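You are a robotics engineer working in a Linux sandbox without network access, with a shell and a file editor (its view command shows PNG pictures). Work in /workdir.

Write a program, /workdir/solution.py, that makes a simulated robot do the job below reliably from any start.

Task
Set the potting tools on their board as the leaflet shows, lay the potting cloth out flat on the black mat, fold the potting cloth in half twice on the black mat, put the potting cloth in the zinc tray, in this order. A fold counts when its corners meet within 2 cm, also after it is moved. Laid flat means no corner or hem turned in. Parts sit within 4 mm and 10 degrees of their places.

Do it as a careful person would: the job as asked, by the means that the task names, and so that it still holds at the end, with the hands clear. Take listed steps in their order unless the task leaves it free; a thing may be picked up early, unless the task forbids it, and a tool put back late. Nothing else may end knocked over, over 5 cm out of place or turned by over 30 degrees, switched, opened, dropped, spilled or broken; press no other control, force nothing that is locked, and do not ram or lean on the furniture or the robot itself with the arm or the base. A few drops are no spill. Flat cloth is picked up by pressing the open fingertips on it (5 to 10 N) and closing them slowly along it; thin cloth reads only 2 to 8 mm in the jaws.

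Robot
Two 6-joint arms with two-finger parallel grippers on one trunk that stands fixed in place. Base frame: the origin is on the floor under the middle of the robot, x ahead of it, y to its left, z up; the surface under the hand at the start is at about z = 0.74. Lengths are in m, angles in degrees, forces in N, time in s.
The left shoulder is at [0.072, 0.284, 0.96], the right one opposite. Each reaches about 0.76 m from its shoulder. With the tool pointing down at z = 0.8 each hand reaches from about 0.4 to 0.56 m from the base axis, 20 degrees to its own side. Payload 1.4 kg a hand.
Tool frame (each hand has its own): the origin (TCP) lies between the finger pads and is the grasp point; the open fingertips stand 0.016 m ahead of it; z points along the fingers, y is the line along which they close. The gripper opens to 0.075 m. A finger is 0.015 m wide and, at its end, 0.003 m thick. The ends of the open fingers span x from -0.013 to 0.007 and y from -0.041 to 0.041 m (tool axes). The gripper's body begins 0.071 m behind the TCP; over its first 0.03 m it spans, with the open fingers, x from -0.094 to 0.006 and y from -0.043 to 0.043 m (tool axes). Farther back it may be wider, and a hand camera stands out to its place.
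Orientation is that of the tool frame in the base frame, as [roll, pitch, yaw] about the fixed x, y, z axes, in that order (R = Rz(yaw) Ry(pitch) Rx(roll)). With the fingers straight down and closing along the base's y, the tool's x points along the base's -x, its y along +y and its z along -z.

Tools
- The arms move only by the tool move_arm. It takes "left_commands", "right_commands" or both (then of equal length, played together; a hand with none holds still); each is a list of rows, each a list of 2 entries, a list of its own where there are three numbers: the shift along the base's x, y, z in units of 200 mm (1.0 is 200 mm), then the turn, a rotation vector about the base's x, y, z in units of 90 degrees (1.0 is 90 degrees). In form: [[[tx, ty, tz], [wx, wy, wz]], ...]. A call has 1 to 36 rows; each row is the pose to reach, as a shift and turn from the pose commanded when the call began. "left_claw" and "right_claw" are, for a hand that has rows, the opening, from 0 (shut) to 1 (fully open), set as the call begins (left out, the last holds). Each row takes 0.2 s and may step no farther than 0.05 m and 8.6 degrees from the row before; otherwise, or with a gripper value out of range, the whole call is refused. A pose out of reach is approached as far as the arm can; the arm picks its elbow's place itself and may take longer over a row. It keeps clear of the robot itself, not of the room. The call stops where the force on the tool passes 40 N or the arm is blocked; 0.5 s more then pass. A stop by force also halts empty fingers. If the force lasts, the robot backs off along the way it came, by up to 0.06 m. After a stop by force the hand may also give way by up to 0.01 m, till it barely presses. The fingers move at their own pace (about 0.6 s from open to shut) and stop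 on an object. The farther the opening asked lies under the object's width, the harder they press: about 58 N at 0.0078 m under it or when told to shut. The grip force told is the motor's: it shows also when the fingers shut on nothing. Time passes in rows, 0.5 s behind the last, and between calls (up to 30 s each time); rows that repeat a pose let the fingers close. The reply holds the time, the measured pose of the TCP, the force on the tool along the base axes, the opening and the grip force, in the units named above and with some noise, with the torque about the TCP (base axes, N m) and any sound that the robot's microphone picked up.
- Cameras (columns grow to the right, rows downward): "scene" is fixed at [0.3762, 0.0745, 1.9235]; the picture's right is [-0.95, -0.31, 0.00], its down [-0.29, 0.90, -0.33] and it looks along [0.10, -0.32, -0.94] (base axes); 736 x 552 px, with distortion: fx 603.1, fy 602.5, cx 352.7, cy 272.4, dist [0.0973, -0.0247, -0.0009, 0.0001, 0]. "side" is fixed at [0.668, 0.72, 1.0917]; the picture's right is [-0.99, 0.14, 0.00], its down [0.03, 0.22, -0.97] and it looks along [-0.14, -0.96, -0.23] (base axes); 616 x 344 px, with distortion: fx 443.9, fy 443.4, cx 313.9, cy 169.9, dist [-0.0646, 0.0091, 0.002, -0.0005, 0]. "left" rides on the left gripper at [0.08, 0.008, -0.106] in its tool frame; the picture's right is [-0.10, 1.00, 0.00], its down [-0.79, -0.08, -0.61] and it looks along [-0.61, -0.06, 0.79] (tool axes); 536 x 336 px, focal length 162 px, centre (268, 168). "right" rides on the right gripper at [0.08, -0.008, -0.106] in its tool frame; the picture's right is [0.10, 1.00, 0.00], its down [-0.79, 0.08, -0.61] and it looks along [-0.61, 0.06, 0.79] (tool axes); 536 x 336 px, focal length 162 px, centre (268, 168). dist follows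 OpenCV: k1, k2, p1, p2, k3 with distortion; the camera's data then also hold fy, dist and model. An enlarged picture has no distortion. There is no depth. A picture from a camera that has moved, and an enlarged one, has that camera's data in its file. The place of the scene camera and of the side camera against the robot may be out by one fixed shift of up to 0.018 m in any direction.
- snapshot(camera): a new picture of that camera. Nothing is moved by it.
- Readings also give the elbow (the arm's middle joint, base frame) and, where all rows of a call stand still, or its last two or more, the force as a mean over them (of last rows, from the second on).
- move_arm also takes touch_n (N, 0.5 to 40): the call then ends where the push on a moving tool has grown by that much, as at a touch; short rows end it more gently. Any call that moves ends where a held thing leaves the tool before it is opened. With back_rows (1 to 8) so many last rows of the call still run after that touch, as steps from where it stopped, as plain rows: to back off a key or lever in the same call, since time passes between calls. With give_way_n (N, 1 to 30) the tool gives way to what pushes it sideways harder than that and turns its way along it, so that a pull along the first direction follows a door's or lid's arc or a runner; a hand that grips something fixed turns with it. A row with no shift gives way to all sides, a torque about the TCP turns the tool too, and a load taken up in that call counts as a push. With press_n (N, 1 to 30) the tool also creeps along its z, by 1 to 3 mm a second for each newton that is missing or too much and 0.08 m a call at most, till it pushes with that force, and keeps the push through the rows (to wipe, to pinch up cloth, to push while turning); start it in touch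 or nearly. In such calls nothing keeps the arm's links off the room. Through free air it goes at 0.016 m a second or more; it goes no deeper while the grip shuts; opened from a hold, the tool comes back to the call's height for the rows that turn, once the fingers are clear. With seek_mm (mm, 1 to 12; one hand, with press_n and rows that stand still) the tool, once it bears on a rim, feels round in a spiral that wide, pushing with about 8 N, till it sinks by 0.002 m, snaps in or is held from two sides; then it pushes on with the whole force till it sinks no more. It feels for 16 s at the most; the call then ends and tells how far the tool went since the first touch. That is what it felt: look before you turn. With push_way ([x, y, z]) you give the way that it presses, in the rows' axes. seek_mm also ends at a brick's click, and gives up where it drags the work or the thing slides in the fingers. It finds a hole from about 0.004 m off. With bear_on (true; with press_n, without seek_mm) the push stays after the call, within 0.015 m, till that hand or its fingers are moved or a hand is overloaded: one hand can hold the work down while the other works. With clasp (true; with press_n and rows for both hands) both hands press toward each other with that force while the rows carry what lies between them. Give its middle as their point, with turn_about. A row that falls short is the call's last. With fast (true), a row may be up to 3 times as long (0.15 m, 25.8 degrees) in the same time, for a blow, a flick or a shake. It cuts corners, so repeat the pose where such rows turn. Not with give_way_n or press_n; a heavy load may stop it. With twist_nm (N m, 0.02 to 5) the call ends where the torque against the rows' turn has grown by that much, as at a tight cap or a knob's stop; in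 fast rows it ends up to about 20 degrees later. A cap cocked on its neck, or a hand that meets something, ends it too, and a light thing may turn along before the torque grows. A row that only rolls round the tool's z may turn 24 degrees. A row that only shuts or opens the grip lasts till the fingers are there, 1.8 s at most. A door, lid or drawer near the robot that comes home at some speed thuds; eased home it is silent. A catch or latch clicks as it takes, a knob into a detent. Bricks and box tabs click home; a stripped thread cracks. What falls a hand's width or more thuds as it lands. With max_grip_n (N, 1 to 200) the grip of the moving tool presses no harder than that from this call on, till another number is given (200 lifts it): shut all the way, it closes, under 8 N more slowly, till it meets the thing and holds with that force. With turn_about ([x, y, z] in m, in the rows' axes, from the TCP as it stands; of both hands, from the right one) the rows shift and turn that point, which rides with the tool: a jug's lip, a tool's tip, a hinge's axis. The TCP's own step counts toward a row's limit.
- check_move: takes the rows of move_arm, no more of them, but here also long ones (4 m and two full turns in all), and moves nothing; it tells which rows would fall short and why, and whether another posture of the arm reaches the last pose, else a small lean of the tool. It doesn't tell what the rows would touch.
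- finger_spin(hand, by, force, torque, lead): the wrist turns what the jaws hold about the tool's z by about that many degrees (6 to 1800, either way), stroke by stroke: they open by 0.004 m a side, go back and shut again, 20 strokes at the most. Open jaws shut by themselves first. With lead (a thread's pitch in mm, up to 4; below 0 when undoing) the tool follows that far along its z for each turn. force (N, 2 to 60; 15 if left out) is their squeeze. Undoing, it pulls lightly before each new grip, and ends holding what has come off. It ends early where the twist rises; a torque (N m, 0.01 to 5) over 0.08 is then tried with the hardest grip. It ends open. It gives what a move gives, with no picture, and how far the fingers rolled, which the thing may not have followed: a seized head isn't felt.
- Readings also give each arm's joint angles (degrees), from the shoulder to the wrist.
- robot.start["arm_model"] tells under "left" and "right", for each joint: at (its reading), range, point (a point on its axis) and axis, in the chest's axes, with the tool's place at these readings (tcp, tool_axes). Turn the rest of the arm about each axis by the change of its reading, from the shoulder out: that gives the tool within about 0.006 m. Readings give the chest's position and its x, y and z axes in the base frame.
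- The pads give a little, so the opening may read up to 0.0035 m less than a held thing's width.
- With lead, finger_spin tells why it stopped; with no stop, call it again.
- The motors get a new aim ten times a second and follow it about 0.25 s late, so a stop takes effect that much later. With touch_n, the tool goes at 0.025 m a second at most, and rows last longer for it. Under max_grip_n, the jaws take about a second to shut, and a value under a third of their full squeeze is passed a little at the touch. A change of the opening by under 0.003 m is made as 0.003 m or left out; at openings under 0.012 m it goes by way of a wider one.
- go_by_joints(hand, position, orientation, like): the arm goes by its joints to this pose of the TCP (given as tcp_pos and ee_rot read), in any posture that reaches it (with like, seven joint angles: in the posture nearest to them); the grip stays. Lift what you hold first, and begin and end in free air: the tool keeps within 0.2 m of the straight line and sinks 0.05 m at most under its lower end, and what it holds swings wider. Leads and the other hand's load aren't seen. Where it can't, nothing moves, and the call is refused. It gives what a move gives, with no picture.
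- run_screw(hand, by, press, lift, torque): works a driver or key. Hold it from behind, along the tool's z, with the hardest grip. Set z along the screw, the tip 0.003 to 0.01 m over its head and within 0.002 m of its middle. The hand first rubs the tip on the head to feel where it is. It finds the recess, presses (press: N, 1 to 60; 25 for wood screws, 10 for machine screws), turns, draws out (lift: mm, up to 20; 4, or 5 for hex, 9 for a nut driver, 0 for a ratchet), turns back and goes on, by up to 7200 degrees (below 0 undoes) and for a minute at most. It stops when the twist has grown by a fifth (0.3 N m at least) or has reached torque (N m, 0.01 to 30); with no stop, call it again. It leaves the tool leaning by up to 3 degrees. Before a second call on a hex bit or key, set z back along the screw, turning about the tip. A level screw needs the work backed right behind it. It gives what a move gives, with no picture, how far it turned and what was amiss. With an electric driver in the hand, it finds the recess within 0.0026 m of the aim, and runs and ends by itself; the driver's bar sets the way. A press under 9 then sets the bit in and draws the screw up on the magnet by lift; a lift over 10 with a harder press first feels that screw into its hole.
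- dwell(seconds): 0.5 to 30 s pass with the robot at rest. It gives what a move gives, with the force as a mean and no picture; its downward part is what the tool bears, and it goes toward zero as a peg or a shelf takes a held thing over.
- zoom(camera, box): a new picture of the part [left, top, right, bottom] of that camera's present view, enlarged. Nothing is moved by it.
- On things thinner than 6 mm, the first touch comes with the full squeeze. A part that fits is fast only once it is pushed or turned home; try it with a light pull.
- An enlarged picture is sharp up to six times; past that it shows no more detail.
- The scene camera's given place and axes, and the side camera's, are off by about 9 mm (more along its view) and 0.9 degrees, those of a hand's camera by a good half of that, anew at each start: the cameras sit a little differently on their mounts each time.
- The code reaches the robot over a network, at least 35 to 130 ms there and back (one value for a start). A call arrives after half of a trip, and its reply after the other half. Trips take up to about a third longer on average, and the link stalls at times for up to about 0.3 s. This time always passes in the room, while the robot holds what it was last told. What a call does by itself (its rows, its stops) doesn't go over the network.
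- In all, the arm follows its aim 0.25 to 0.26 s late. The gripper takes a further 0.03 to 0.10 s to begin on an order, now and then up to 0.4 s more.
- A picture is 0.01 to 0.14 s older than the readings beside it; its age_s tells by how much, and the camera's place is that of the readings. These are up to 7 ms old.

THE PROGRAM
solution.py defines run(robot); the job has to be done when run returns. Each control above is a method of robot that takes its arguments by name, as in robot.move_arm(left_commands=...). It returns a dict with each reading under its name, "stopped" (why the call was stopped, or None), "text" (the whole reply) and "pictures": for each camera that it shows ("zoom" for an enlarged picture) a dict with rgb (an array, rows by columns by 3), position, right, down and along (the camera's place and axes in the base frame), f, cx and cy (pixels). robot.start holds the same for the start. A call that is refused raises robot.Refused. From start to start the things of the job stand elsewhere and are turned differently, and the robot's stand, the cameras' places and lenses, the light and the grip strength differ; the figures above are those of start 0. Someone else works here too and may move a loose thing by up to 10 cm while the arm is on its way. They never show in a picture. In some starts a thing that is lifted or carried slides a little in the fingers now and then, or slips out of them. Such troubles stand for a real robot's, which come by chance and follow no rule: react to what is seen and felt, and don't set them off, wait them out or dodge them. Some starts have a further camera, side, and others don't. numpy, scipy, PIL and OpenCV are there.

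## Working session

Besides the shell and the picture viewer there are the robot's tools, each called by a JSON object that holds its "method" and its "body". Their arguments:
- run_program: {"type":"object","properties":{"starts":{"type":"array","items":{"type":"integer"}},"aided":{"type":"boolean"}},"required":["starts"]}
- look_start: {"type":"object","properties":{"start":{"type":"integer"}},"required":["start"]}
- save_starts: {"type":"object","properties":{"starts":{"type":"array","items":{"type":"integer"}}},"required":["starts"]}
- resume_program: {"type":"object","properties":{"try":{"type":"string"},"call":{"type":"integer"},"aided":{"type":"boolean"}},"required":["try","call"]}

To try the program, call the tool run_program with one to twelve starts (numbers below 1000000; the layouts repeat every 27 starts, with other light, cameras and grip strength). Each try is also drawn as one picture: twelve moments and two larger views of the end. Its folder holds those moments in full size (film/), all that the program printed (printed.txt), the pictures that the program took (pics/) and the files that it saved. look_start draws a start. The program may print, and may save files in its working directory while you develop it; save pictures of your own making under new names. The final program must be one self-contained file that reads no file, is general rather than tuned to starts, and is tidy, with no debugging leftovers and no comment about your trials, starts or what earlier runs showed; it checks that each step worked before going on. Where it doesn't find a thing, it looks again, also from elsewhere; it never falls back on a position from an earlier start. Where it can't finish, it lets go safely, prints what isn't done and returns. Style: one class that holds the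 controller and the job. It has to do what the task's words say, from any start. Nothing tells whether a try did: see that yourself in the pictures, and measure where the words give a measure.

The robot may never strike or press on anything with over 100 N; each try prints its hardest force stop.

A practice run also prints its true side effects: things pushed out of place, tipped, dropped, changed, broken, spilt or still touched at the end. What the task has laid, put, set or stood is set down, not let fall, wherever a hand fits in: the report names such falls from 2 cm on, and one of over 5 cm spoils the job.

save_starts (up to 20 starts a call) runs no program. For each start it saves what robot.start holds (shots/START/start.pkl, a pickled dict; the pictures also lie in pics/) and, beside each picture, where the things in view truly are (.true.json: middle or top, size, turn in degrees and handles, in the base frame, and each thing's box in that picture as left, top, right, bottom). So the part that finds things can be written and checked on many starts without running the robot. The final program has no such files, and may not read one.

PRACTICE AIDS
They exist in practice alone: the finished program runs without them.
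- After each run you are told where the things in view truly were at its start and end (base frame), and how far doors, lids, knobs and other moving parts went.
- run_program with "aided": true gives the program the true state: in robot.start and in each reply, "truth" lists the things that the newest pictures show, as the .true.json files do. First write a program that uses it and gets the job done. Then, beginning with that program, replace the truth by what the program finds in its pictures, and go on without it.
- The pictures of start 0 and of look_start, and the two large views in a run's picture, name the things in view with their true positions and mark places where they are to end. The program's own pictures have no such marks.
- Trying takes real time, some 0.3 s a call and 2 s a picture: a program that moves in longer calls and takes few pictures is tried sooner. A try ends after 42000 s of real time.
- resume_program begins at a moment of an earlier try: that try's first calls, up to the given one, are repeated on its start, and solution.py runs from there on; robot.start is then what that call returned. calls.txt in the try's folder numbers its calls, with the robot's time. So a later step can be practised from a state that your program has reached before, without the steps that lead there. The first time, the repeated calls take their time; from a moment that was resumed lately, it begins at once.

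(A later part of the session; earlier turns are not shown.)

View /workdir/tmp/m.png

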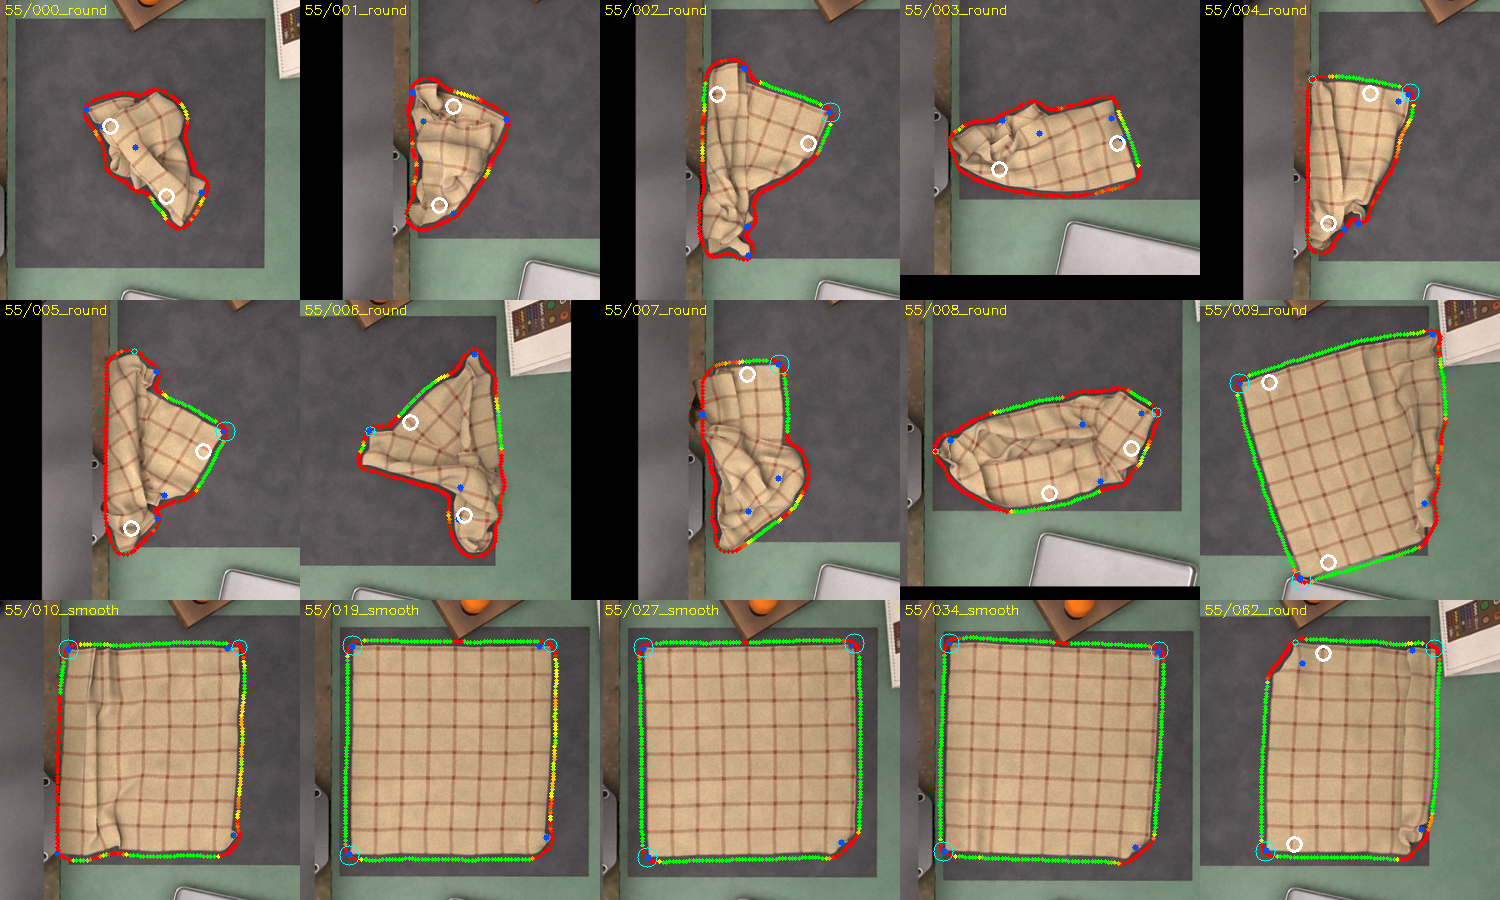

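```bash
cd /workdir && grep "^SMOOTH\|^ROUND\|stroke\|corner dist\|STOP\|stop" runs/078_start54/dev.txt | sed -n '/share 0.76/,$p' | cut -c1-190 | sed 's/_smooth share//;s/, / /g' | head -75; ls runs/078_start54/v_* | wc -l
```

```text
ROUND 005_round share 0.76 {'left': '1.0' 'right': '1.0'} open 0.76 tshort [57 13 190 34] z [1 14 1 -1] t 1395 n 964
   corner dist [358 54 132 435]
   corner dist [56 335 333 266]
SMOOTH 006 0.840 flaw 63 astray 183 [5 3 1 7] [1 1 9 5] [4 43 19 63] [44 46] open 0.85 tshort [44 22 75 9] z [11 13 14 2] t 1459
   stroke right [ -52. -102.    0.] 0 [[-5 0 4] [-6 0 4] [-61 -102 6]]
SMOOTH 007 0.982 flaw 14 astray 61 [6 2 2 6] [4 2 0 1] [2 6 14 4] [9 10] open 0.98 tshort [6 20 18 7] z [0 14 14 2] t 1478
   stroke right [ 57. -39.   0.] 0 [[1 3 5] [0 2 4] [61 -26 2]]
SMOOTH 008 0.982 flaw 10 astray 100 [5 2 2 6] [1 4 0 0] [7 9 2 10] [6 14] open 0.98 tshort [7 8 20 9] z [0 14 14 -1] t 1501
   stroke right [-52. -53.   0.] 0 [[0 2 5] [-1 2 4] [-51 -47 6]]
SMOOTH 009 0.997 flaw 13 astray 16 [5 3 3 6] [1 3 0 0] [1 0 1 13] [5 5] open 0.99 tshort [1 9 21 6] z [2 14 14 2] t 1520
   stroke right [-28.  -3.   0.] 0 [[-2 1 9] [-5 2 9] [-42 4 9]]
SMOOTH 010 0.989 flaw 22 astray 16 [22 3 2 9] [3 3 2 2] [-3 0 5 2] [-3 6] open 0.98 tshort [3 16 12 3] z [2 14 9 4] t 1536
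   stroke right [49.  9.  0.] 0 [[2 3 6] [2 3 5] [58 14 4]]
SMOOTH 011 0.989 flaw 14 astray 63 [4 2 3 6] [0 4 0 2] [1 1 -1 14] [-1 13] open 0.99 tshort [-1 7 17 5] z [-1 14 9 0] t 1558
   stroke right [-21.  28.   0.] 0 [[0 0 5] [-1 0 4] [-15 28 6]]
SMOOTH 012 1.002 flaw 7 astray 30 [4 3 2 6] [0 3 3 1] [-1 2 7 0] [1 4] open 1.00 tshort [1 7 10 3] z [0 14 11 1] t 1579
   stroke right [-37. -15.   0.] 0 [[-2 0 9] [-8 1 9] [-59 -11 9]]
SMOOTH 013 0.988 flaw 31 astray 36 [31 4 2 6] [3 4 2 6] [-3 0 7 1] [-3 6] open 0.99 tshort [4 12 10 3] z [3 14 8 4] t 1596
   stroke right [81. -2.  0.] 0 [[2 0 6] [4 1 5] [91 1 3]]
SMOOTH 014 0.980 flaw 24 astray 56 [4 3 3 5] [1 4 0 6] [3 0 -5 24] [-2 18] open 0.98 tshort [1 5 23 6] z [0 14 9 1] t 1617
ROUND 015_round share 0.98 {'left': '1.0' 'right': '1.0'} open 0.98 tshort [1 5 23 6] z [0 14 9 1] t 1617 n 1103
   stroke right [-90.  14.   0.] 0 [[1 1 6] [1 1 6] [-66 23 9]]
   corner dist [320 50 355 481]
   corner dist [474 339 59 316]
SMOOTH 017 0.872 flaw 56 astray 207 [1 2 1 4] [4 0 2 7] [56 -1 39 21] [43 37] open 0.88 tshort [-1 44 26 56] z [1 13 9 0] t 1707
   stroke right [78. 17.  0.] 0 [[0 0 4] [0 0 4] [71 17 3]]
SMOOTH 018 0.986 flaw 15 astray 166 [1 2 1 5] [1 0 2 0] [13 -1 5 15] [13 11] open 0.99 tshort [-1 10 21 14] z [-1 13 10 0] t 1726
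   stroke right [ 41. -42.   0.] 0 [[0 0 6] [0 0 6] [31 -30 6]]
SMOOTH 019 0.957 flaw 34 astray 165 [2 2 1 5] [17 0 0 0] [34 0 3 6] [6 24] open 0.96 tshort [-1 7 12 35] z [-1 13 10 0] t 1741
   stroke right [ 16. -16.   0.] 0 [[0 0 6] [0 0 6] [2 -2 6]]
SMOOTH 020 0.957 flaw 33 astray 165 [3 2 1 5] [16 0 0 1] [33 0 3 6] [7 24] open 0.96 tshort [-1 7 13 34] z [-1 13 10 0] t 1755
   stroke right [ 16. -16.   0.] 0 [[-1 1 6] [-1 1 6] [2 -1 6]]
SMOOTH 021 0.957 flaw 34 astray 165 [3 2 2 5] [17 0 0 0] [34 0 4 3] [6 23] open 0.96 tshort [-1 7 11 35] z [-1 13 10 0] t 1769
   stroke right [ 16. -16.   0.] 0 [[0 0 6] [0 0 6] [1 -1 6]]
SMOOTH 022 0.957 flaw 34 astray 165 [3 2 1 5] [17 0 0 0] [34 0 4 3] [6 23] open 0.96 tshort [-1 7 11 35] z [-1 13 10 0] t 1785
   stroke right [ 16. -16.   0.] 0 [[0 0 6] [0 0 6] [2 -2 6]]
SMOOTH 023 0.957 flaw 34 astray 165 [2 2 1 5] [17 0 0 0] [34 0 3 4] [6 23] open 0.96 tshort [-1 7 10 35] z [-1 13 9 0] t 1801
ROUND 024_round share 0.96 {'left': '1.0' 'right': '1.0'} open 0.96 tshort [-1 7 10 35] z [-1 13 9 0] t 1801 n 1221
   corner dist [54 316 477 362]
   corner dist [325 441 295 71]
   [stop] 1247 stopped in row 3 (right hand): the held thing left the tool; the comma
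   corner dist [304 446 327 54]
   [stop] 1260 stopped in row 3 (right hand): the held thing left the tool; the comma
ROUND 025_round share 0.79 {'left': '1.0' 'right': '1.0'} open 0.81 tshort [58 185 8 10] z [4 13 8 5] t 1880 n 1274
   corner dist [155 47 360 468]
   corner dist [221 337 60 310]
SMOOTH 026 0.924 flaw 40 astray 217 [2 2 4 5] [2 0 4 0] [28 3 40 9] [24 32] open 0.93 tshort [4 44 12 28] z [4 12 2 0] t 1946
   stroke right [57. 16.  0.] 0 [[0 1 4] [-1 1 3] [50 14 2]]
SMOOTH 027 0.987 flaw 16 astray 176 [0 2 2 4] [4 0 0 0] [14 2 7 16] [17 10] open 0.99 tshort [1 11 16 14] z [3 12 2 0] t 1965
   stroke right [ 43. -40.   0.] 0 [[-1 1 6] [-1 1 6] [32 -28 6]]
SMOOTH 028 0.961 flaw 31 astray 180 [1 2 3 5] [12 0 0 0] [31 2 7 3] [9 22] open 0.96 tshort [2 12 9 32] z [5 12 8 0] t 1980
   stroke right [-84.  76.   0.] 0 [[-1 2 4] [-1 2 3] [-79 79 6]]
SMOOTH 029 0.963 flaw 21 astray 71 [2 3 4 4] [3 0 10 1] [6 -2 21 11] [2 24] open 0.96 tshort [1 30 11 9] z [2 12 4 2] t 2002
   stroke right [46. 49.  0.] 0 [[2 -1 6] [2 -1 4] [55 41 4]]
SMOOTH 030 0.996 flaw 9 astray 52 [2 4 7 3] [2 6 0 1] [0 1 9 2] [5 4] open 1.00 tshort [8 15 6 3] z [10 12 4 2] t 2023
   [stop] 1369 stopped (right hand): the arm was blocked (hand on the robot's body); 
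   [stop] 1370 stopped in row 3 (right hand): the arm was blocked (arm near the robot
   stroke right [-34. -39.   0.] 0 [[-3 -1 8] [-4 -1 8] [-45 -40 8]]
SMOOTH 031 1.005 flaw 21 astray 29 [21 2 3 4] [1 2 0 3] [-3 4 -3 1] [-3 3] open 1.00 tshort [1 10 6 8] z [3 13 4 2] t 2045
   stroke right [64. -3.  0.] 0 [[2 -2 6] [1 -2 5] [74 -4 3]]
SMOOTH 032 0.990 flaw 21 astray 55 [4 1 3 0] [0 1 0 0] [5 7 1 21] [5 19] open 0.99 tshort [2 20 7 7] z [10 13 2 0] t 2067
   stroke right [-65. -17.   0.] 0 [[4 0 7] [4 0 6] [-68 -20 7]]
SMOOTH 033 1.009 flaw 15 astray 23 [15 3 3 3] [0 0 0 2] [-1 3 -1 1] [-4 5] open 1.00 tshort [3 8 4 7] z [6 12 4 3] t 2086
   stroke right [17. 24.  0.] 0 [[0 0 4] [0 0 4] [6 14 4]]
SMOOTH 034 1.003 flaw 10 astray 18 [10 2 3 4] [0 1 0 2] [2 5 -1 1] [2 2] open 1.00 tshort [3 8 8 8] z [4 12 4 3] t 2106
   stroke right [ 18. -20.   0.] 0 [[-2 0 6] [-2 0 5] [4 -9 5]]
SMOOTH 035 0.998 flaw 6 astray 19 [6 3 3 4] [0 3 0 2] [0 4 0 5] [5 0] open 1.00 tshort [4 11 5 6] z [4 12 3 3] t 2124
   stroke right [35. 10.  0.] 0 [[4 0 5] [3 0 4] [46 7 4]]
SMOOTH 036 1.007 flaw 5 astray 23 [5 2 2 4] [0 1 0 1] [2 3 0 2] [1 4] open 1.00 tshort [2 8 5 3] z [4 12 1 1] t 2146
   stroke right [-32.  -7.   0.] 0 [[-4 2 9] [-6 2 9] [-57 -2 9]]
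SMOOTH 037 1.006 flaw 31 astray 36 [31 2 3 4] [1 2 0 6] [-3 1 -1 0] [-4 1] open 1.00 tshort [2 6 4 5] z [4 12 3 4] t 2163
   stroke right [ 67. -17.   0.] 0 [[1 3 6] [0 2 4] [72 -8 4]]
SMOOTH 038 1.004 flaw 10 astray 71 [4 1 2 1] [0 1 0 1] [3 3 0 10] [2 10] open 1.00 tshort [2 8 5 2] z [4 12 2 0] t 2186
   stroke right [-16.  16.   0.] 0 [[-1 3 6] [-1 3 5] [-8 27 7]]
SMOOTH 039 0.982 flaw 24 astray 51 [4 2 1 3] [0 0 0 0] [5 7 8 24] [10 21] open 0.99 tshort [19 24 8 6] z [23 12 1 0] t 2206
72
```

```bash
cd /workdir && d=runs/078_start54; python t85.py 5 300 $d/v_0{05,06,09,12,13,17,21,36}_*.pkl $(ls $d/v_*round.pkl | tail -7); grep "\[stop\]" $d/dev.txt | cut -c1-150 | head -20
```

```text
   [stop] 132 stopped in row 4 (left hand): the held thing left the tool; the comman
   [stop] 768 stopped in row 1 (left hand): the arm was blocked (arm near the other 
   [stop] 798 stopped (left hand): the arm was blocked (hand on the other arm); the 
   [stop] 804 stopped (left hand): the arm was blocked (arm near the other arm); the
   [stop] 807 stopped in row 1 (left hand): the arm was blocked (hand on the other a
   [stop] 809 stopped in row 1 (left hand): the arm was blocked (hand on the other a
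   [stop] 811 stopped in row 1 (right hand): the arm was blocked (forearm on the oth
   [stop] 813 stopped in row 1 (right hand): the arm was blocked (forearm on the oth
   [stop] 815 stopped in row 2 (left hand): the arm was blocked (hand on the other a
   [stop] 817 stopped in row 1 (left hand): the arm was blocked (hand on the other a
   [stop] 819 stopped in row 1 (right hand): the arm was blocked (forearm on the oth
   [stop] 821 stopped in row 1 (right hand): the arm was blocked (forearm on the oth
   [stop] 823 stopped in row 2 (right hand): the arm was blocked (forearm on the oth
   [stop] 825 stopped in row 1 (left hand): the arm was blocked (hand on the other a
   [stop] 900 stopped in row 3 (left hand): the force on the tool passed its limit a
   [stop] 1247 stopped in row 3 (right hand): the held thing left the tool; the comma
   [stop] 1260 stopped in row 3 (right hand): the held thing left the tool; the comma
   [stop] 1369 stopped (right hand): the arm was blocked (hand on the robot's body); 
   [stop] 1370 stopped in row 3 (right hand): the arm was blocked (arm near the robot
   [stop] 1586 stopped (right hand): the arm was blocked (hand on the robot's body); 
```

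View /workdir/tmp/m.png

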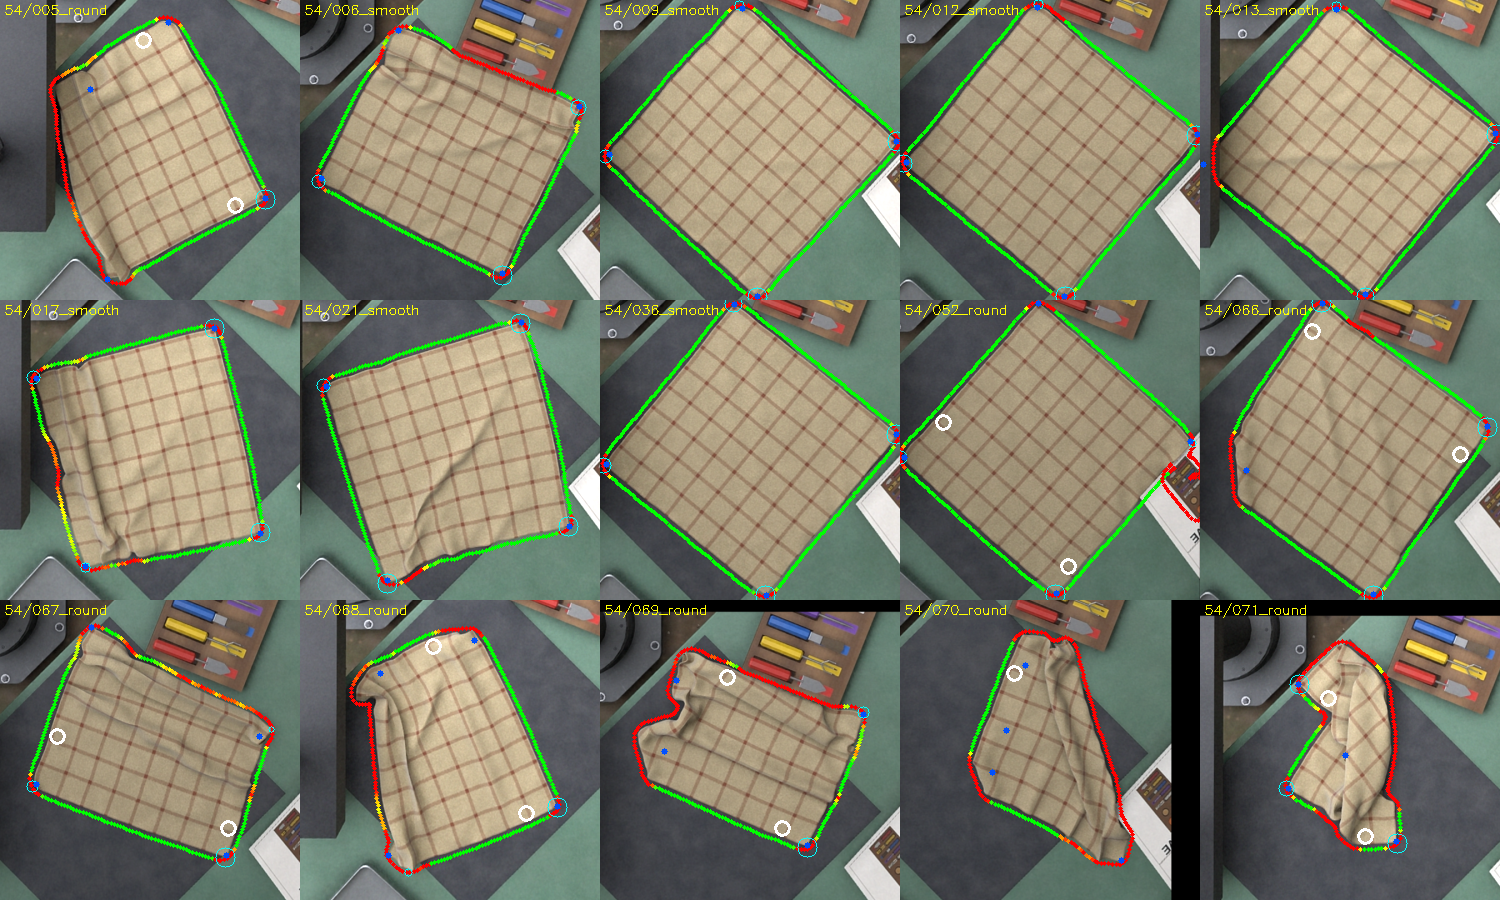

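```bash
cd /workdir && d=runs/078_start57; python t85.py 5 300 $(ls $d/v_0*.pkl | head -15); W=150 python seq.py runs/055_* runs/059_*; grep "^ROUND\|   lay\|stretch\|flip\|corner dist\|\[stop" $d/dev.txt | sed -n '/share 0.72/,/share 0.25/p' | cut -c1-125 | sed 's/array//g;s/, / /g'
```

```text
055_start17  [begin 116]|.19(0.0,0.0)s18|.22(0.8,0.0)|.30(1.0,0.0)s31|.44(0.8,1.0)s47|.50(1.0,0.6)s33|.82(1.0,1.0)s36~73~60~77~57~53~57~45~48~57~46~46~54|.87(1.0,
055_start18  [begin 82]|.17(0.0,1.0)s26|.39(1.0,1.0)|.29(1.0,0.0)s28|.49(1.0,1.0)s35|.79(1.0,1.0)s36|.78(1.0,1.0)s34|.72(1.0,1.0)s35|.80(1.0,1.0)s35|.79(1.0,1.0)s
055_start21  [begin 91]|.18(0.0,0.7)s34|.47(1.0,1.0)s18|.70(1.0,1.0)s18|.71(1.0,1.0)s34|.62(1.0,1.0)s35~61~45~35~45~34~29~41~23~22~40~28~22~37|.94(1.0,1.0)s35~69~
055_start24  [begin 110]|.15(0.5,0.0)s18|.39(1.0,1.0)s34|.76(1.0,1.0)s35~72~45~47~38~37~36~37~45~38~35~36|.92(1.0,1.0)s35|.80(1.0,1.0)s36|.69(1.0,1.0)s35|.76(1.0,
059_start17  [begin 116]|.19(0.0,0.0)s18|.55(0.9,0.9)s37|.52(1.0,1.0)s19|.67(1.0,1.0)s40|.52(1.0,1.0)s36|.75(1.0,1.0)s33~81~23~20~11~4 [flat 600] [fold1 645] [str
059_start18  [begin 82]|.17(0.0,1.0)s34|.51(1.0,1.0)s16|.60(1.0,1.0)s36|.58(1.0,1.0)s35|.76(1.0,1.0)s31|.34(1.0,0.6)s21|.28(1.0,1.0)s22|.44(1.0,1.0)s16|.48(1.0,1.
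059_start21  [begin 91]|.18(0.0,0.7)s33|.47(1.0,1.0)s18|.67(1.0,1.0)s22~57~69~83~51|.91(1.0,1.0)s35~66~38~32~85|.80(1.0,1.0)s33~82~51~87|.80(1.0,1.0)s36|.60(1.0,1
059_start24  [begin 108]|.15(0.5,0.0)s17|.32(1.0,0.6)s15|.42(1.0,1.0)s20|.63(1.0,1.0)s29~47~31~19~15~8~11~5~6 [flat 558] [fold1 606] [strip 663] [fold2 719]
ROUND 002_round share 0.72 {'left': '1.0' 'right': '1.0'} open 0.72 tshort [92 35 82 48] z [1 4 2 2] t 863 n 546
   corner dist [168 174 329 355]
   corner dist [309 419 257 70]
   stretch 0.307 -> 0.397 0.374 0.0027 0.0027
   flip 0.054 1
   lay way -0 cost 0.01 8.0 drag 0.035 len 0.32 [([0.576 0.317]) ([ 0.573 -0.043])]
ROUND 003_round share 0.68 {'left': '1.0' 'right': '1.0'} open 0.69 tshort [30 238 29 50] z [1 3 2 -1] t 927 n 582
   corner dist [83 57 346 422]
   corner dist [292 310 65 274]
   stretch 0.301 -> 0.361 0.335 0.0027 0.0024
   flip -0.083 -1
   lay way 180 cost 0.16 9.3 drag 0.07 len 0.33 [([0.254 0.279]) ([ 0.252 -0.04 ])]
ROUND 004_round share 0.68 {'left': '1.0' 'right': '1.0'} open 0.69 tshort [28 99 19 187] z [4 4 1 1] t 990 n 617
   corner dist [57 223 395 327]
   corner dist [342 390 153 38]
   stretch 0.316 -> 0.376 0.350 0.0027 0.0027
   flip 0.069 1
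   lay way -0 cost 0.01 7.3 drag 0.035 len 0.32 [([0.579 0.304]) ([ 0.576 -0.031])]
ROUND 005_round share 0.77 {'left': '1.0' 'right': '1.0'} open 0.77 tshort [28 79 11 136] z [4 4 2 1] t 1050 n 650
   corner dist [246 54 354 371]
   corner dist [431 341 63 185]
   stretch 0.321 -> 0.381 0.347 0.0025 0.0024
   flip -0.091 -1
   lay way 100 cost 0.13 15.0 drag 0.0 len 0.32 [([0.54  0.345]) ([0.218 0.291])]
ROUND 006_round share 0.59 {'left': '1.0' 'right': '0.7'} open 0.58 tshort [6 132 64 158] z [4 1 1 1] t 1126 n 687
   corner dist [52 192 398 359]
   corner dist [339 319 161 69]
   corner dist [346 316 145 84]
   corner dist [338 312 152 80]
ROUND 007_round share 0.57 {'left': '1.0' 'right': '1.0'} open 0.57 tshort [39 131 65 150] z [1 1 1 1] t 1225 n 801
   corner dist [139 110 363 354]
   corner dist [336 329 171 57]
   stretch 0.318 -> 0.378 0.344 0.0027 0.0027
   flip 0.023 1
   lay way -0 cost 0.01 6.9 drag 0.035 len 0.33 [([0.58  0.298]) ([ 0.577 -0.025])]
ROUND 008_round share 0.50 {'left': '1.0' 'right': '1.0'} open 0.51 tshort [20 339 2 260] z [1 3 1 1] t 1288 n 834
   corner dist [25 52 362 360]
   corner dist [311 329 63 72]
   stretch 0.309 -> 0.369 0.343 0.0025 0.0027
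   flip -0.04 -1
   lay way 100 cost 0.13 11.3 drag 0.035 len 0.32 [([0.54  0.345]) ([0.218 0.291])]
ROUND 009_round share 0.30 {'left': '0.8' 'right': '1.0'} open 0.30 tshort [34 260 21 276] z [1 4 2 1] t 1354 n 870
   corner dist [330 286 72 77]
   corner dist [119 50 250 273]
   stretch 0.206 -> 0.236 0.211 0.0025 0.0027
   flip -0.039 -1
   lay way 180 cost 0.16 16.4 drag 0.07 len 0.39 [([0.222 0.168]) ([ 0.22  -0.029])]
ROUND 010_round share 0.25 {'left': '1.0'} open 0.26 tshort [27 288 117 298] z [1 9 1 1] t 1415 n 910
```

View /workdir/tmp/m.png

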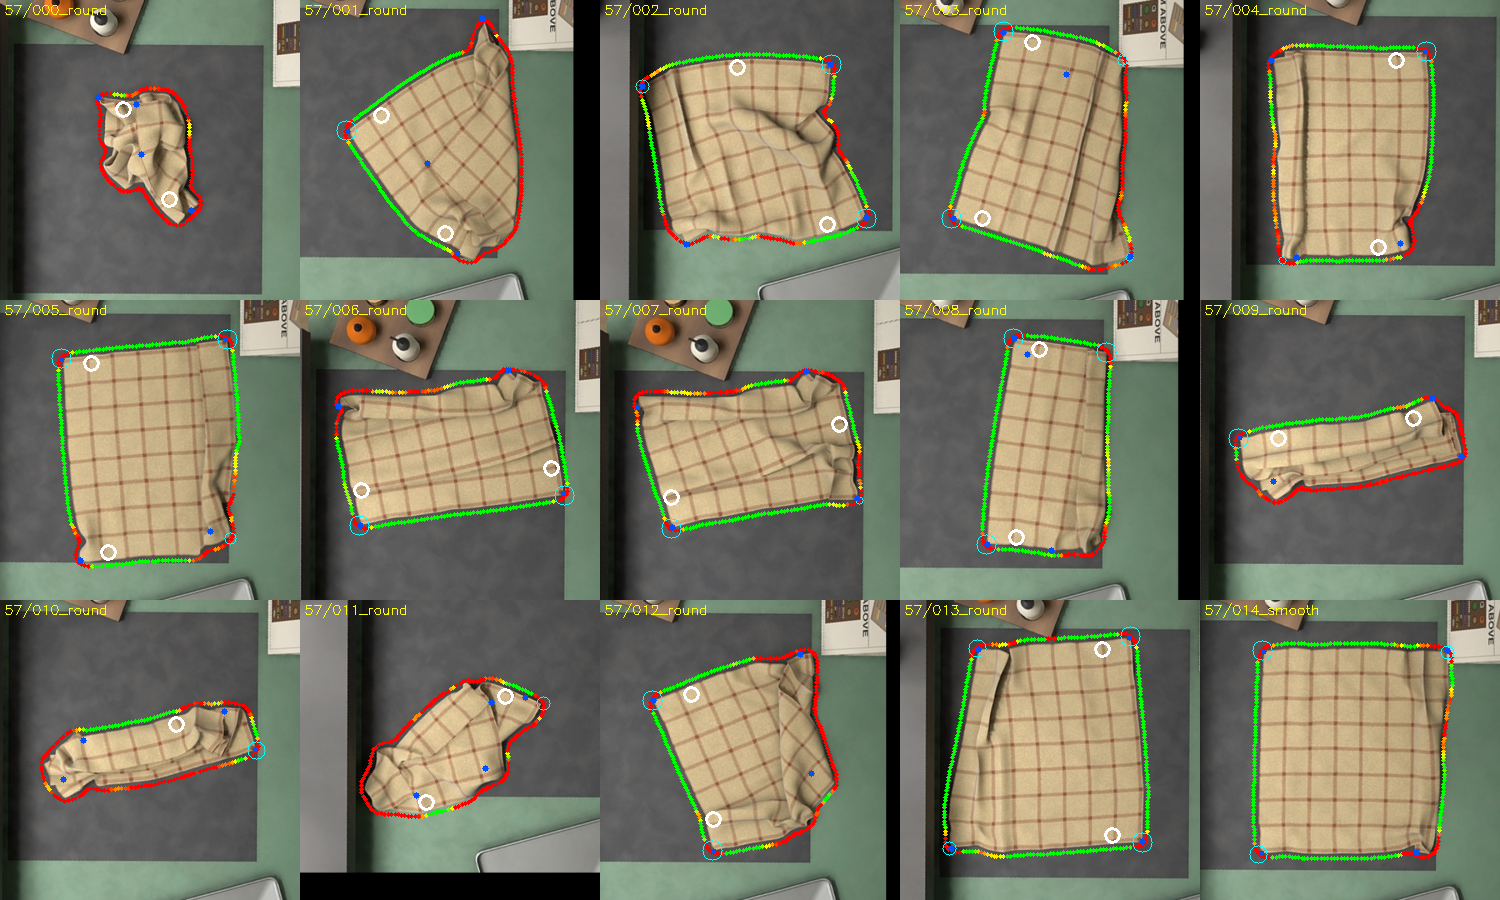

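```bash
cd /workdir && sed -n 40,218p src/e_cloth_vision.py; sed -n 213,232p src/p_cloth.py; grep -n "lay way 100" -A3 runs/078_start57/dev.txt | cut -c1-230
```

```text
    ticks = np.arange(-half, half, PLAN_STEP)
    return np.stack(np.meshgrid(middle[0] + ticks, middle[1] + ticks), -1)


def plan_sample(view, layer, points):
    return sample(layer, (np.asarray(points)[..., :2] - view.origin) / PLAN_STEP)


def cloth_view(origin, tones, unknown, near=None):
    """The cloth in a plan of colour tones: its mask, its outline (anticlockwise, every 2 mm) and its stripes."""
    smooth = cv2.GaussianBlur(tones, (0, 0), 1.0)
    warm = (smooth[..., 0] - smooth[..., 1] > 0.17) & (smooth[..., 0] > 0.035) & (smooth[..., 0] < 0.6) & (smooth[..., 2] > 3.45) & ~unknown
    warm = cv2.morphologyEx(warm.astype(np.uint8), cv2.MORPH_OPEN, np.ones((5, 5), np.uint8))
    contours = cv2.findContours(cv2.morphologyEx(warm, cv2.MORPH_CLOSE, np.ones((3, 3), np.uint8)), cv2.RETR_EXTERNAL,
                                cv2.CHAIN_APPROX_NONE)[0]
    contours = [c for c in contours if cv2.contourArea(c) > 0.002 / PLAN_STEP ** 2]
    if not contours:
        return None
    contour = max(contours, key=lambda c: cv2.contourArea(c) if near is None
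                  else cv2.pointPolygonTest(c, ((near - origin) / PLAN_STEP).tolist(), True))
    mask = cv2.fillPoly(np.zeros_like(warm), [contour], 1).astype(np.float32)
    line = ndimage.gaussian_filter1d(contour[:, 0].astype(float), 1.5, axis=0, mode="wrap")
    line = line if cv2.contourArea(contour, True) > 0 else line[::-1]
    run = np.r_[0, np.cumsum(np.linalg.norm(np.diff(line, axis=0, append=line[:1]), axis=1))]
    outline = np.stack([np.interp(np.arange(0, run[-1], 2.0), run[:-1], c, period=run[-1]) for c in line.T], 1)
    view = NS(origin=np.asarray(origin), mask=mask, red=smooth[..., 0].copy(), bright=smooth[..., 2].copy(),
              outline=origin + outline * PLAN_STEP, share=float(mask.sum()) * (PLAN_STEP / CLOTH_SIDE) ** 2,
              middle=origin + np.argwhere(mask).mean(0)[::-1] * PLAN_STEP,
              depth=cv2.distanceTransform(mask.astype(np.uint8), cv2.DIST_L2, 5) * PLAN_STEP,
              unknown=cv2.dilate(unknown.astype(np.float32), np.ones((9, 9), np.uint8)))
    view.corners = outline_corners(view)
    return view


def stripe_match(view, grid, along, inward, phases):
    """How well the stripes in grids (n x along x inward) fit those by a hem, with the cross stripes at the best of these phases."""
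    def stripes(ticks, firsts):
        return np.exp(-0.5 * (((ticks - firsts[:, None] + STRIPE_PERIOD / 2) % STRIPE_PERIOD - STRIPE_PERIOD / 2) / STRIPE_WIDTH) ** 2)

    models = (stripes(along, phases)[:, None, :, None] + stripes(inward, STRIPE_INSETS)[:, None]).reshape(-1, len(along) * len(inward)).T
    grid = grid.reshape(-1, len(models), 2)
    inside, red = plan_sample(view, view.depth, grid) > 0.002, np.minimum(plan_sample(view, view.red, grid), 0.25)
    count = inside.sum(1, keepdims=True) + 1e-9
    red = (red - (red * inside).sum(1, keepdims=True) / count) * inside
    spread = inside @ models ** 2 - (inside @ models) ** 2 / count
    scores = red @ models / np.sqrt((red ** 2).sum(1, keepdims=True) * np.maximum(spread, 0) + 1e-9)
    return scores.max(1) * (inside.mean(1) > 0.6)


def outline_corners(view):
    """The points of the outline that stick out, each rated as a corner of the cloth's own (0 to 1)."""
    P = view.outline
    ahead, behind = (np.roll(P, -s * 15, 0) - np.roll(P, -s * 2, 0) for s in (1, -1))
    opening = np.arctan2((across(ahead) * behind).sum(1), (ahead * behind).sum(1)) % (2 * math.pi)
    chord = np.linalg.norm(np.roll(P, -10, 0) - np.roll(P, 10, 0), axis=1) + (opening > 2.5)
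    corners, ticks = [], np.arange(0.003, 0.059, 0.002)
    for i in np.flatnonzero((chord == ndimage.minimum_filter1d(chord, 17, mode="wrap")) & (opening < 2.4)):
        lines, bend = [], 0.0
        for s in (1, -1):
            arc = P[(i + s * np.arange(3, 20)) % len(P)]
            _, spread, axes = np.linalg.svd(arc - arc.mean(0))
            lines.append((arc.mean(0), axes[0] * np.sign(axes[0] @ (arc[-1] - arc[0]))))
            bend = max(bend, spread[1] / math.sqrt(len(arc)))
        (a, u), (b, v) = lines
        angle = math.atan2(across(u) @ v, u @ v) % (2 * math.pi)
        tip = a + u * (across(v) @ (b - a)) / (across(v) @ u) if 0.5 < angle < 2.5 else P[i]
        blunt = float(np.linalg.norm(P - tip, axis=1).min())
        tip = tip if blunt < 0.008 else P[i]
        stripes = stripe_match(view, tip + ticks[:, None, None] * u + ticks[:, None] * v, ticks, ticks, STRIPE_INSETS)[0]
        own = (np.clip((stripes - 0.35) / 0.35, 0, 1) * np.clip(1.5 - abs(angle - math.pi / 2) / 0.4, 0, 1)
               * np.clip(1.6 - blunt / 0.006, 0, 1) * np.clip(1.6 - bend / 0.002, 0.2, 1))
        if not plan_sample(view, view.unknown, P[None, i:i + 1])[0, 0]:
            pointed = np.clip((0.108 - norm(P[i - 30] - P[(i + 30) % len(P)])) / 0.024, 0, 1)
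            corners.append(NS(tip=tip, own=float(own), pointed=float(pointed)))
    return corners


def edge_spots(view):
    """Places for a pinch, every 6 mm along the outline: how much the edge there looks like a hem, and how near a corner may be."""
    P = view.outline
    smooth = ndimage.uniform_filter1d(P, 15, axis=0, mode="wrap")[::3]
    chords = (np.roll(P, -13, 0) - np.roll(P, 13, 0))[::3]
    along = chords / np.linalg.norm(chords, axis=1, keepdims=True)
    ticks, phases, match = np.arange(-0.03, 0.031, 0.002), np.arange(0, STRIPE_PERIOD, 0.002), 0.0
    for depths in (np.arange(0.003, 0.036, 0.002), np.arange(0.003, 0.059, 0.002)):
        grid = smooth[:, None, None] + ticks[:, None, None] * along[:, None, None] + depths[:, None] * across(along)[:, None, None]
        match = match + stripe_match(view, grid, ticks, depths, phases) / 2
    hem = np.clip((match - 0.5) / 0.25, 0, 1) * np.clip((np.linalg.norm(chords, axis=1) - 0.046) / 0.004, 0, 1)
    points = smooth + across(along) * (HEM_INSET + 0.008 * (1.2 - hem))[:, None]
    footing = plan_sample(view, view.depth, points[:, None] + np.array([-0.5, 0.5])[:, None] * PINCH_GAP * along[:, None]).min(1)
    seen = plan_sample(view, view.unknown, smooth[None])[0] == 0
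    by_corners = np.array([max(c.own, 0.5 * c.pointed) * np.interp(np.linalg.norm(points - c.tip, axis=1), *CORNER_WORTH) for c in view.corners] + [0 * hem])
    worth = hem + by_corners.max(0) + by_corners.min(0) - 100 * np.maximum(0.009 - footing, 0) - 3 * ~seen
    return NS(edge=smooth, points=points, along=along, hem=hem * seen, worth=worth)


def hold_worth(spots):
    """For each two spots, what it is worth to hold both. Most if they lie on opposite hems, and a third hem runs close by between them."""
    first, count, span = np.arange(len(spots.hem))[:, None], len(spots.hem), spots.points - spots.points[:, None]
    length, steps, flaws = np.linalg.norm(span, axis=2) + 1e-9, (first.T - first) % count, np.cumsum(np.tile(1 - spots.hem, 2))
    facing = spots.hem[:, None] * np.interp((across(spots.along)[:, None] * span).sum(2) / length, [-0.2, 0.0, 0.7, 0.93, 0.985], [0, 0.3, 0.4, 0.7, 1])
    run = SPOT_STEP * steps
    close_by = np.interp(SPOT_STEP * (flaws[first + steps] - flaws[first]), [0.1, 0.3], [1, 0]) * np.interp(run - length, [0.12, 0.26], [1, 0])
    full_width = np.interp(length, [0.28, 0.3, 0.325, 0.37, 0.41], [-0.25, 0.1, 1, 1, 0])
    return (1.5 * facing * facing.T * full_width * (1 + np.maximum(close_by, close_by.T))
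            + np.interp(length, [0.1, 0.11, 0.17, 0.3, 0.38, 0.43], [-50, -0.3, 0.3, 0.75, 0.75, -0.5]))


def hem_corners(view):
    """Where the lines along the four sides of a roughly oblong outline meet, anticlockwise."""
    P = view.outline
    corners = cv2.boxPoints(cv2.minAreaRect((P * 1000).astype(np.float32))) / 1000.0
    corners = corners[np.argsort([heading(c - view.middle) for c in corners])]
    for scale in (0.02, 0.012, 0.007, 0.004, 0.003):
        lines = []
        for a, b in zip(corners, np.roll(corners, -1, 0)):
            u = unit(b - a)
            along, inward = (P - a) @ u, (P - a) @ across(u)
            weight = (np.abs(along - norm(b - a) / 2) < norm(b - a) / 2 - 0.008) / (1 + (inward / scale) ** 2) + 1e-9
            slope, offset = np.polyfit(along, inward, 1, w=weight)
            lines.append((a + offset * across(u), u + slope * across(u)))
        corners = np.array([a + u * (across(v) @ (b - a)) / (across(v) @ u) for (a, u), (b, v) in zip(lines[-1:] + lines, lines)])
    return corners


def squareness(view):
    """The corners of an outspread cloth, how much is missing at each, and how much each side and diagonal is short."""
    corners = hem_corners(view)
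    for corner in view.corners:
        k = np.linalg.norm(corners - corner.tip, axis=1).argmin()
        if corner.own > 0.5 and norm(corners[k] - corner.tip) < 0.02:
            corners[k] = corner.tip
    sides = np.roll(corners, -1, 0) - corners
    tree = cKDTree(view.outline)
    marks = corners[:, None] + np.linspace(0.1, 0.9, 25)[:, None] * sides[:, None]
    notches = (tree.query(marks)[0] * (plan_sample(view, view.mask, marks) < 0.5)).max(1)
    found = NS(corners=corners, middle=corners.mean(0), missing=tree.query(corners)[0], notches=notches,
               short=CLOTH_SIDE - np.linalg.norm(sides, axis=1),
               slack=CLOTH_SIDE * math.sqrt(2) - np.linalg.norm(np.roll(corners, 2, 0) - corners, axis=1))
    found.flaw = max(found.missing.max(), notches.max(), np.abs(found.short).max(), 0.7 * found.slack.max(), 0.25 * (0.995 - view.share))
    return found


def rolled_side(view, state, trailing):
    """The side of an outspread cloth that is pleated or rolled under and whether its hem shows, or None. It is seldom the side that trailed."""
    spots, hems, plain = edge_spots(view), np.zeros(4), np.zeros(4)
    for k, (a, b) in enumerate(zip(state.corners, np.roll(state.corners, -1, 0))):
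        hems[k] = spots.hem[cKDTree(spots.edge).query(a + np.outer(np.linspace(0.1, 0.9, 25), b - a))[1]].mean()
        plain[k] = hems[k] + sum(c.own for c in view.corners if min(norm(c.tip - a), norm(c.tip - b)) < 0.02) / 4 - across(unit(b - a)) @ trailing / 2
    k = int(state.short.argmax())
    k = min((k - 1) % 4, (k + 1) % 4, key=lambda side: plain[side])
    return (k, hems[k] > 0.7) if state.short.max() > (0.027 if hems[k] > 0.7 else 0.014) else None


def inset_point(view, point, inward, inset):
    """The place this far inside the cloth's edge, on the line through a point near that edge."""
    line = point + np.outer(np.arange(-0.03, 0.03, 0.0005), inward)
    return line[(plan_sample(view, view.mask, line[None])[0] > 0.5).argmax()] + inset * inward


def oblong(view, closed):
    """The folded cloth's corners, anticlockwise from the edge that about faces a direction; its sides; and how far it is from a rectangle."""
    corners = hem_corners(view)
    corners = np.roll(corners, -int(np.argmax([across(unit(a - b)) @ closed for a, b in zip(corners, np.roll(corners, -1, 0))])), 0)
    sides = np.roll(corners, -1, 0) - corners
    marks = corners[:, None] + np.linspace(0.08, 0.92, 25)[:, None] * sides[:, None]
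    skew = abs(norm(corners[0] - corners[2]) - norm(corners[1] - corners[3]))
    return NS(corners=corners, middle=corners.mean(0), sides=np.linalg.norm(sides, axis=1), facing=across(unit(sides[2] - sides[0])),
              ragged=cKDTree(view.outline).query(marks)[0].max(1), skew=skew)


def towed(corners, point, by):
    """Where a flat thing with these corners goes when it is drawn at a point, and how far it turns."""
    swing, spread = 0.0, 0.28 * ((corners - corners.mean(0)) ** 2).sum(1).mean()
    for _ in range(5):
        arm = point - corners.mean(0)
        step = across(arm) @ by / 5 / (spread + arm @ arm)
        corners, point, swing = point + by / 5 + (corners - point) @ turn(step * UP)[:2, :2].T, point + by / 5, swing + step
    return corners, swing
        excess, nearest = cKDTree(handy).query(spots.points)
        away = np.min([np.linalg.norm(spots.points - SHOULDER[h][:2], axis=1) for h in HANDS], 0)
        fetched = (efforts >= 50) & (excess > 0.01) & (excess < 0.16) & (away < 0.67)
        return np.where(fetched, 3 + 40 * excess, efforts), np.where(fetched[:, None], handy[nearest], spots.points)

    def choose_grips(self, view, trailing, rng, noise, both=True):
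        """The two spots of the outline that are most worth holding, each with its hand; or else one spot."""
        def grip(hand, k, T):
            return NS(spot=spots.points[k], point=places[hand][k], along=spots.along[k], hem=spots.hem[k], pose=T)

        spots, worth, places = edge_spots(view), {}, {}
        liking = ndimage.gaussian_filter1d(rng.normal(0, 5 * noise, len(spots.hem)), 7, mode="wrap")
        liking += np.clip(3 * (spots.points - view.middle) @ trailing, -0.25, 0.1)
        for hand in HANDS:
            efforts, places[hand] = self.reach_for(hand, spots)
            worth[hand] = spots.worth + liking - 0.15 * efforts
        span = places["left"][:, None] - places["right"]
        score = (worth["left"][:, None] + worth["right"] + hold_worth(spots)
                 + np.interp(span[..., 1] / (np.linalg.norm(span, axis=2) + 1e-9), [-0.5, -0.3, 1.0], [-50, -0.6, 0]))
        best, near = NS(score=-1.5, grips=None), np.linalg.norm(spots.points[:, None] - spots.points, axis=2) < 0.025
255:   lay way 100 cost 0.13 15.0 drag 0.0 len 0.32 [array([0.54 , 0.345]), array([0.218, 0.291])]
256-   board share 0.91 [-0. -0.]
257-   pair score 5.62 worth 1.9 1.7 hold 2.8 len 0.345 dir 6 cost 4.3 fetch [0, 0]
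258-ROUND 006_round share 0.59 {'left': '1.0', 'right': '0.7'} open 0.58 tshort [6, 132, 64, 158] z [4, 1, 1, 1] t 1126 n 687
--
346:   lay way 100 cost 0.13 11.3 drag 0.035 len 0.32 [array([0.54 , 0.345]), array([0.218, 0.291])]
347-   [short] 862 oached as far as the arm can: row 27 (row 27: the arm would meet the other arm; short by 0.011 m and 2.0 degrees) right_tcp_pos: [0.243, 0.0981, 1.0162] right_ee_rot: [164.0, 13.0, -178.2] right_ft_fo
348-   put down ['left', 'right']
349-   board share 0.92 [0. 0.]
--
669:   lay way 100 cost 0.13 15.3 drag 0.0 len 0.32 [array([0.541, 0.345]), array([0.217, 0.291])]
670-   [short] 1850 oached as far as the arm can: row 25 (row 25: the arm would meet the other arm; short by 0.006 m and 1.0 degrees) right_tcp_pos: [0.2358, 0.129, 1.0013] right_ee_rot: [160.0, 8.4, -177.7] right_ft_for
671-   put down ['left', 'right']
672-   board share 0.91 [ 0.1 -0. ]
```

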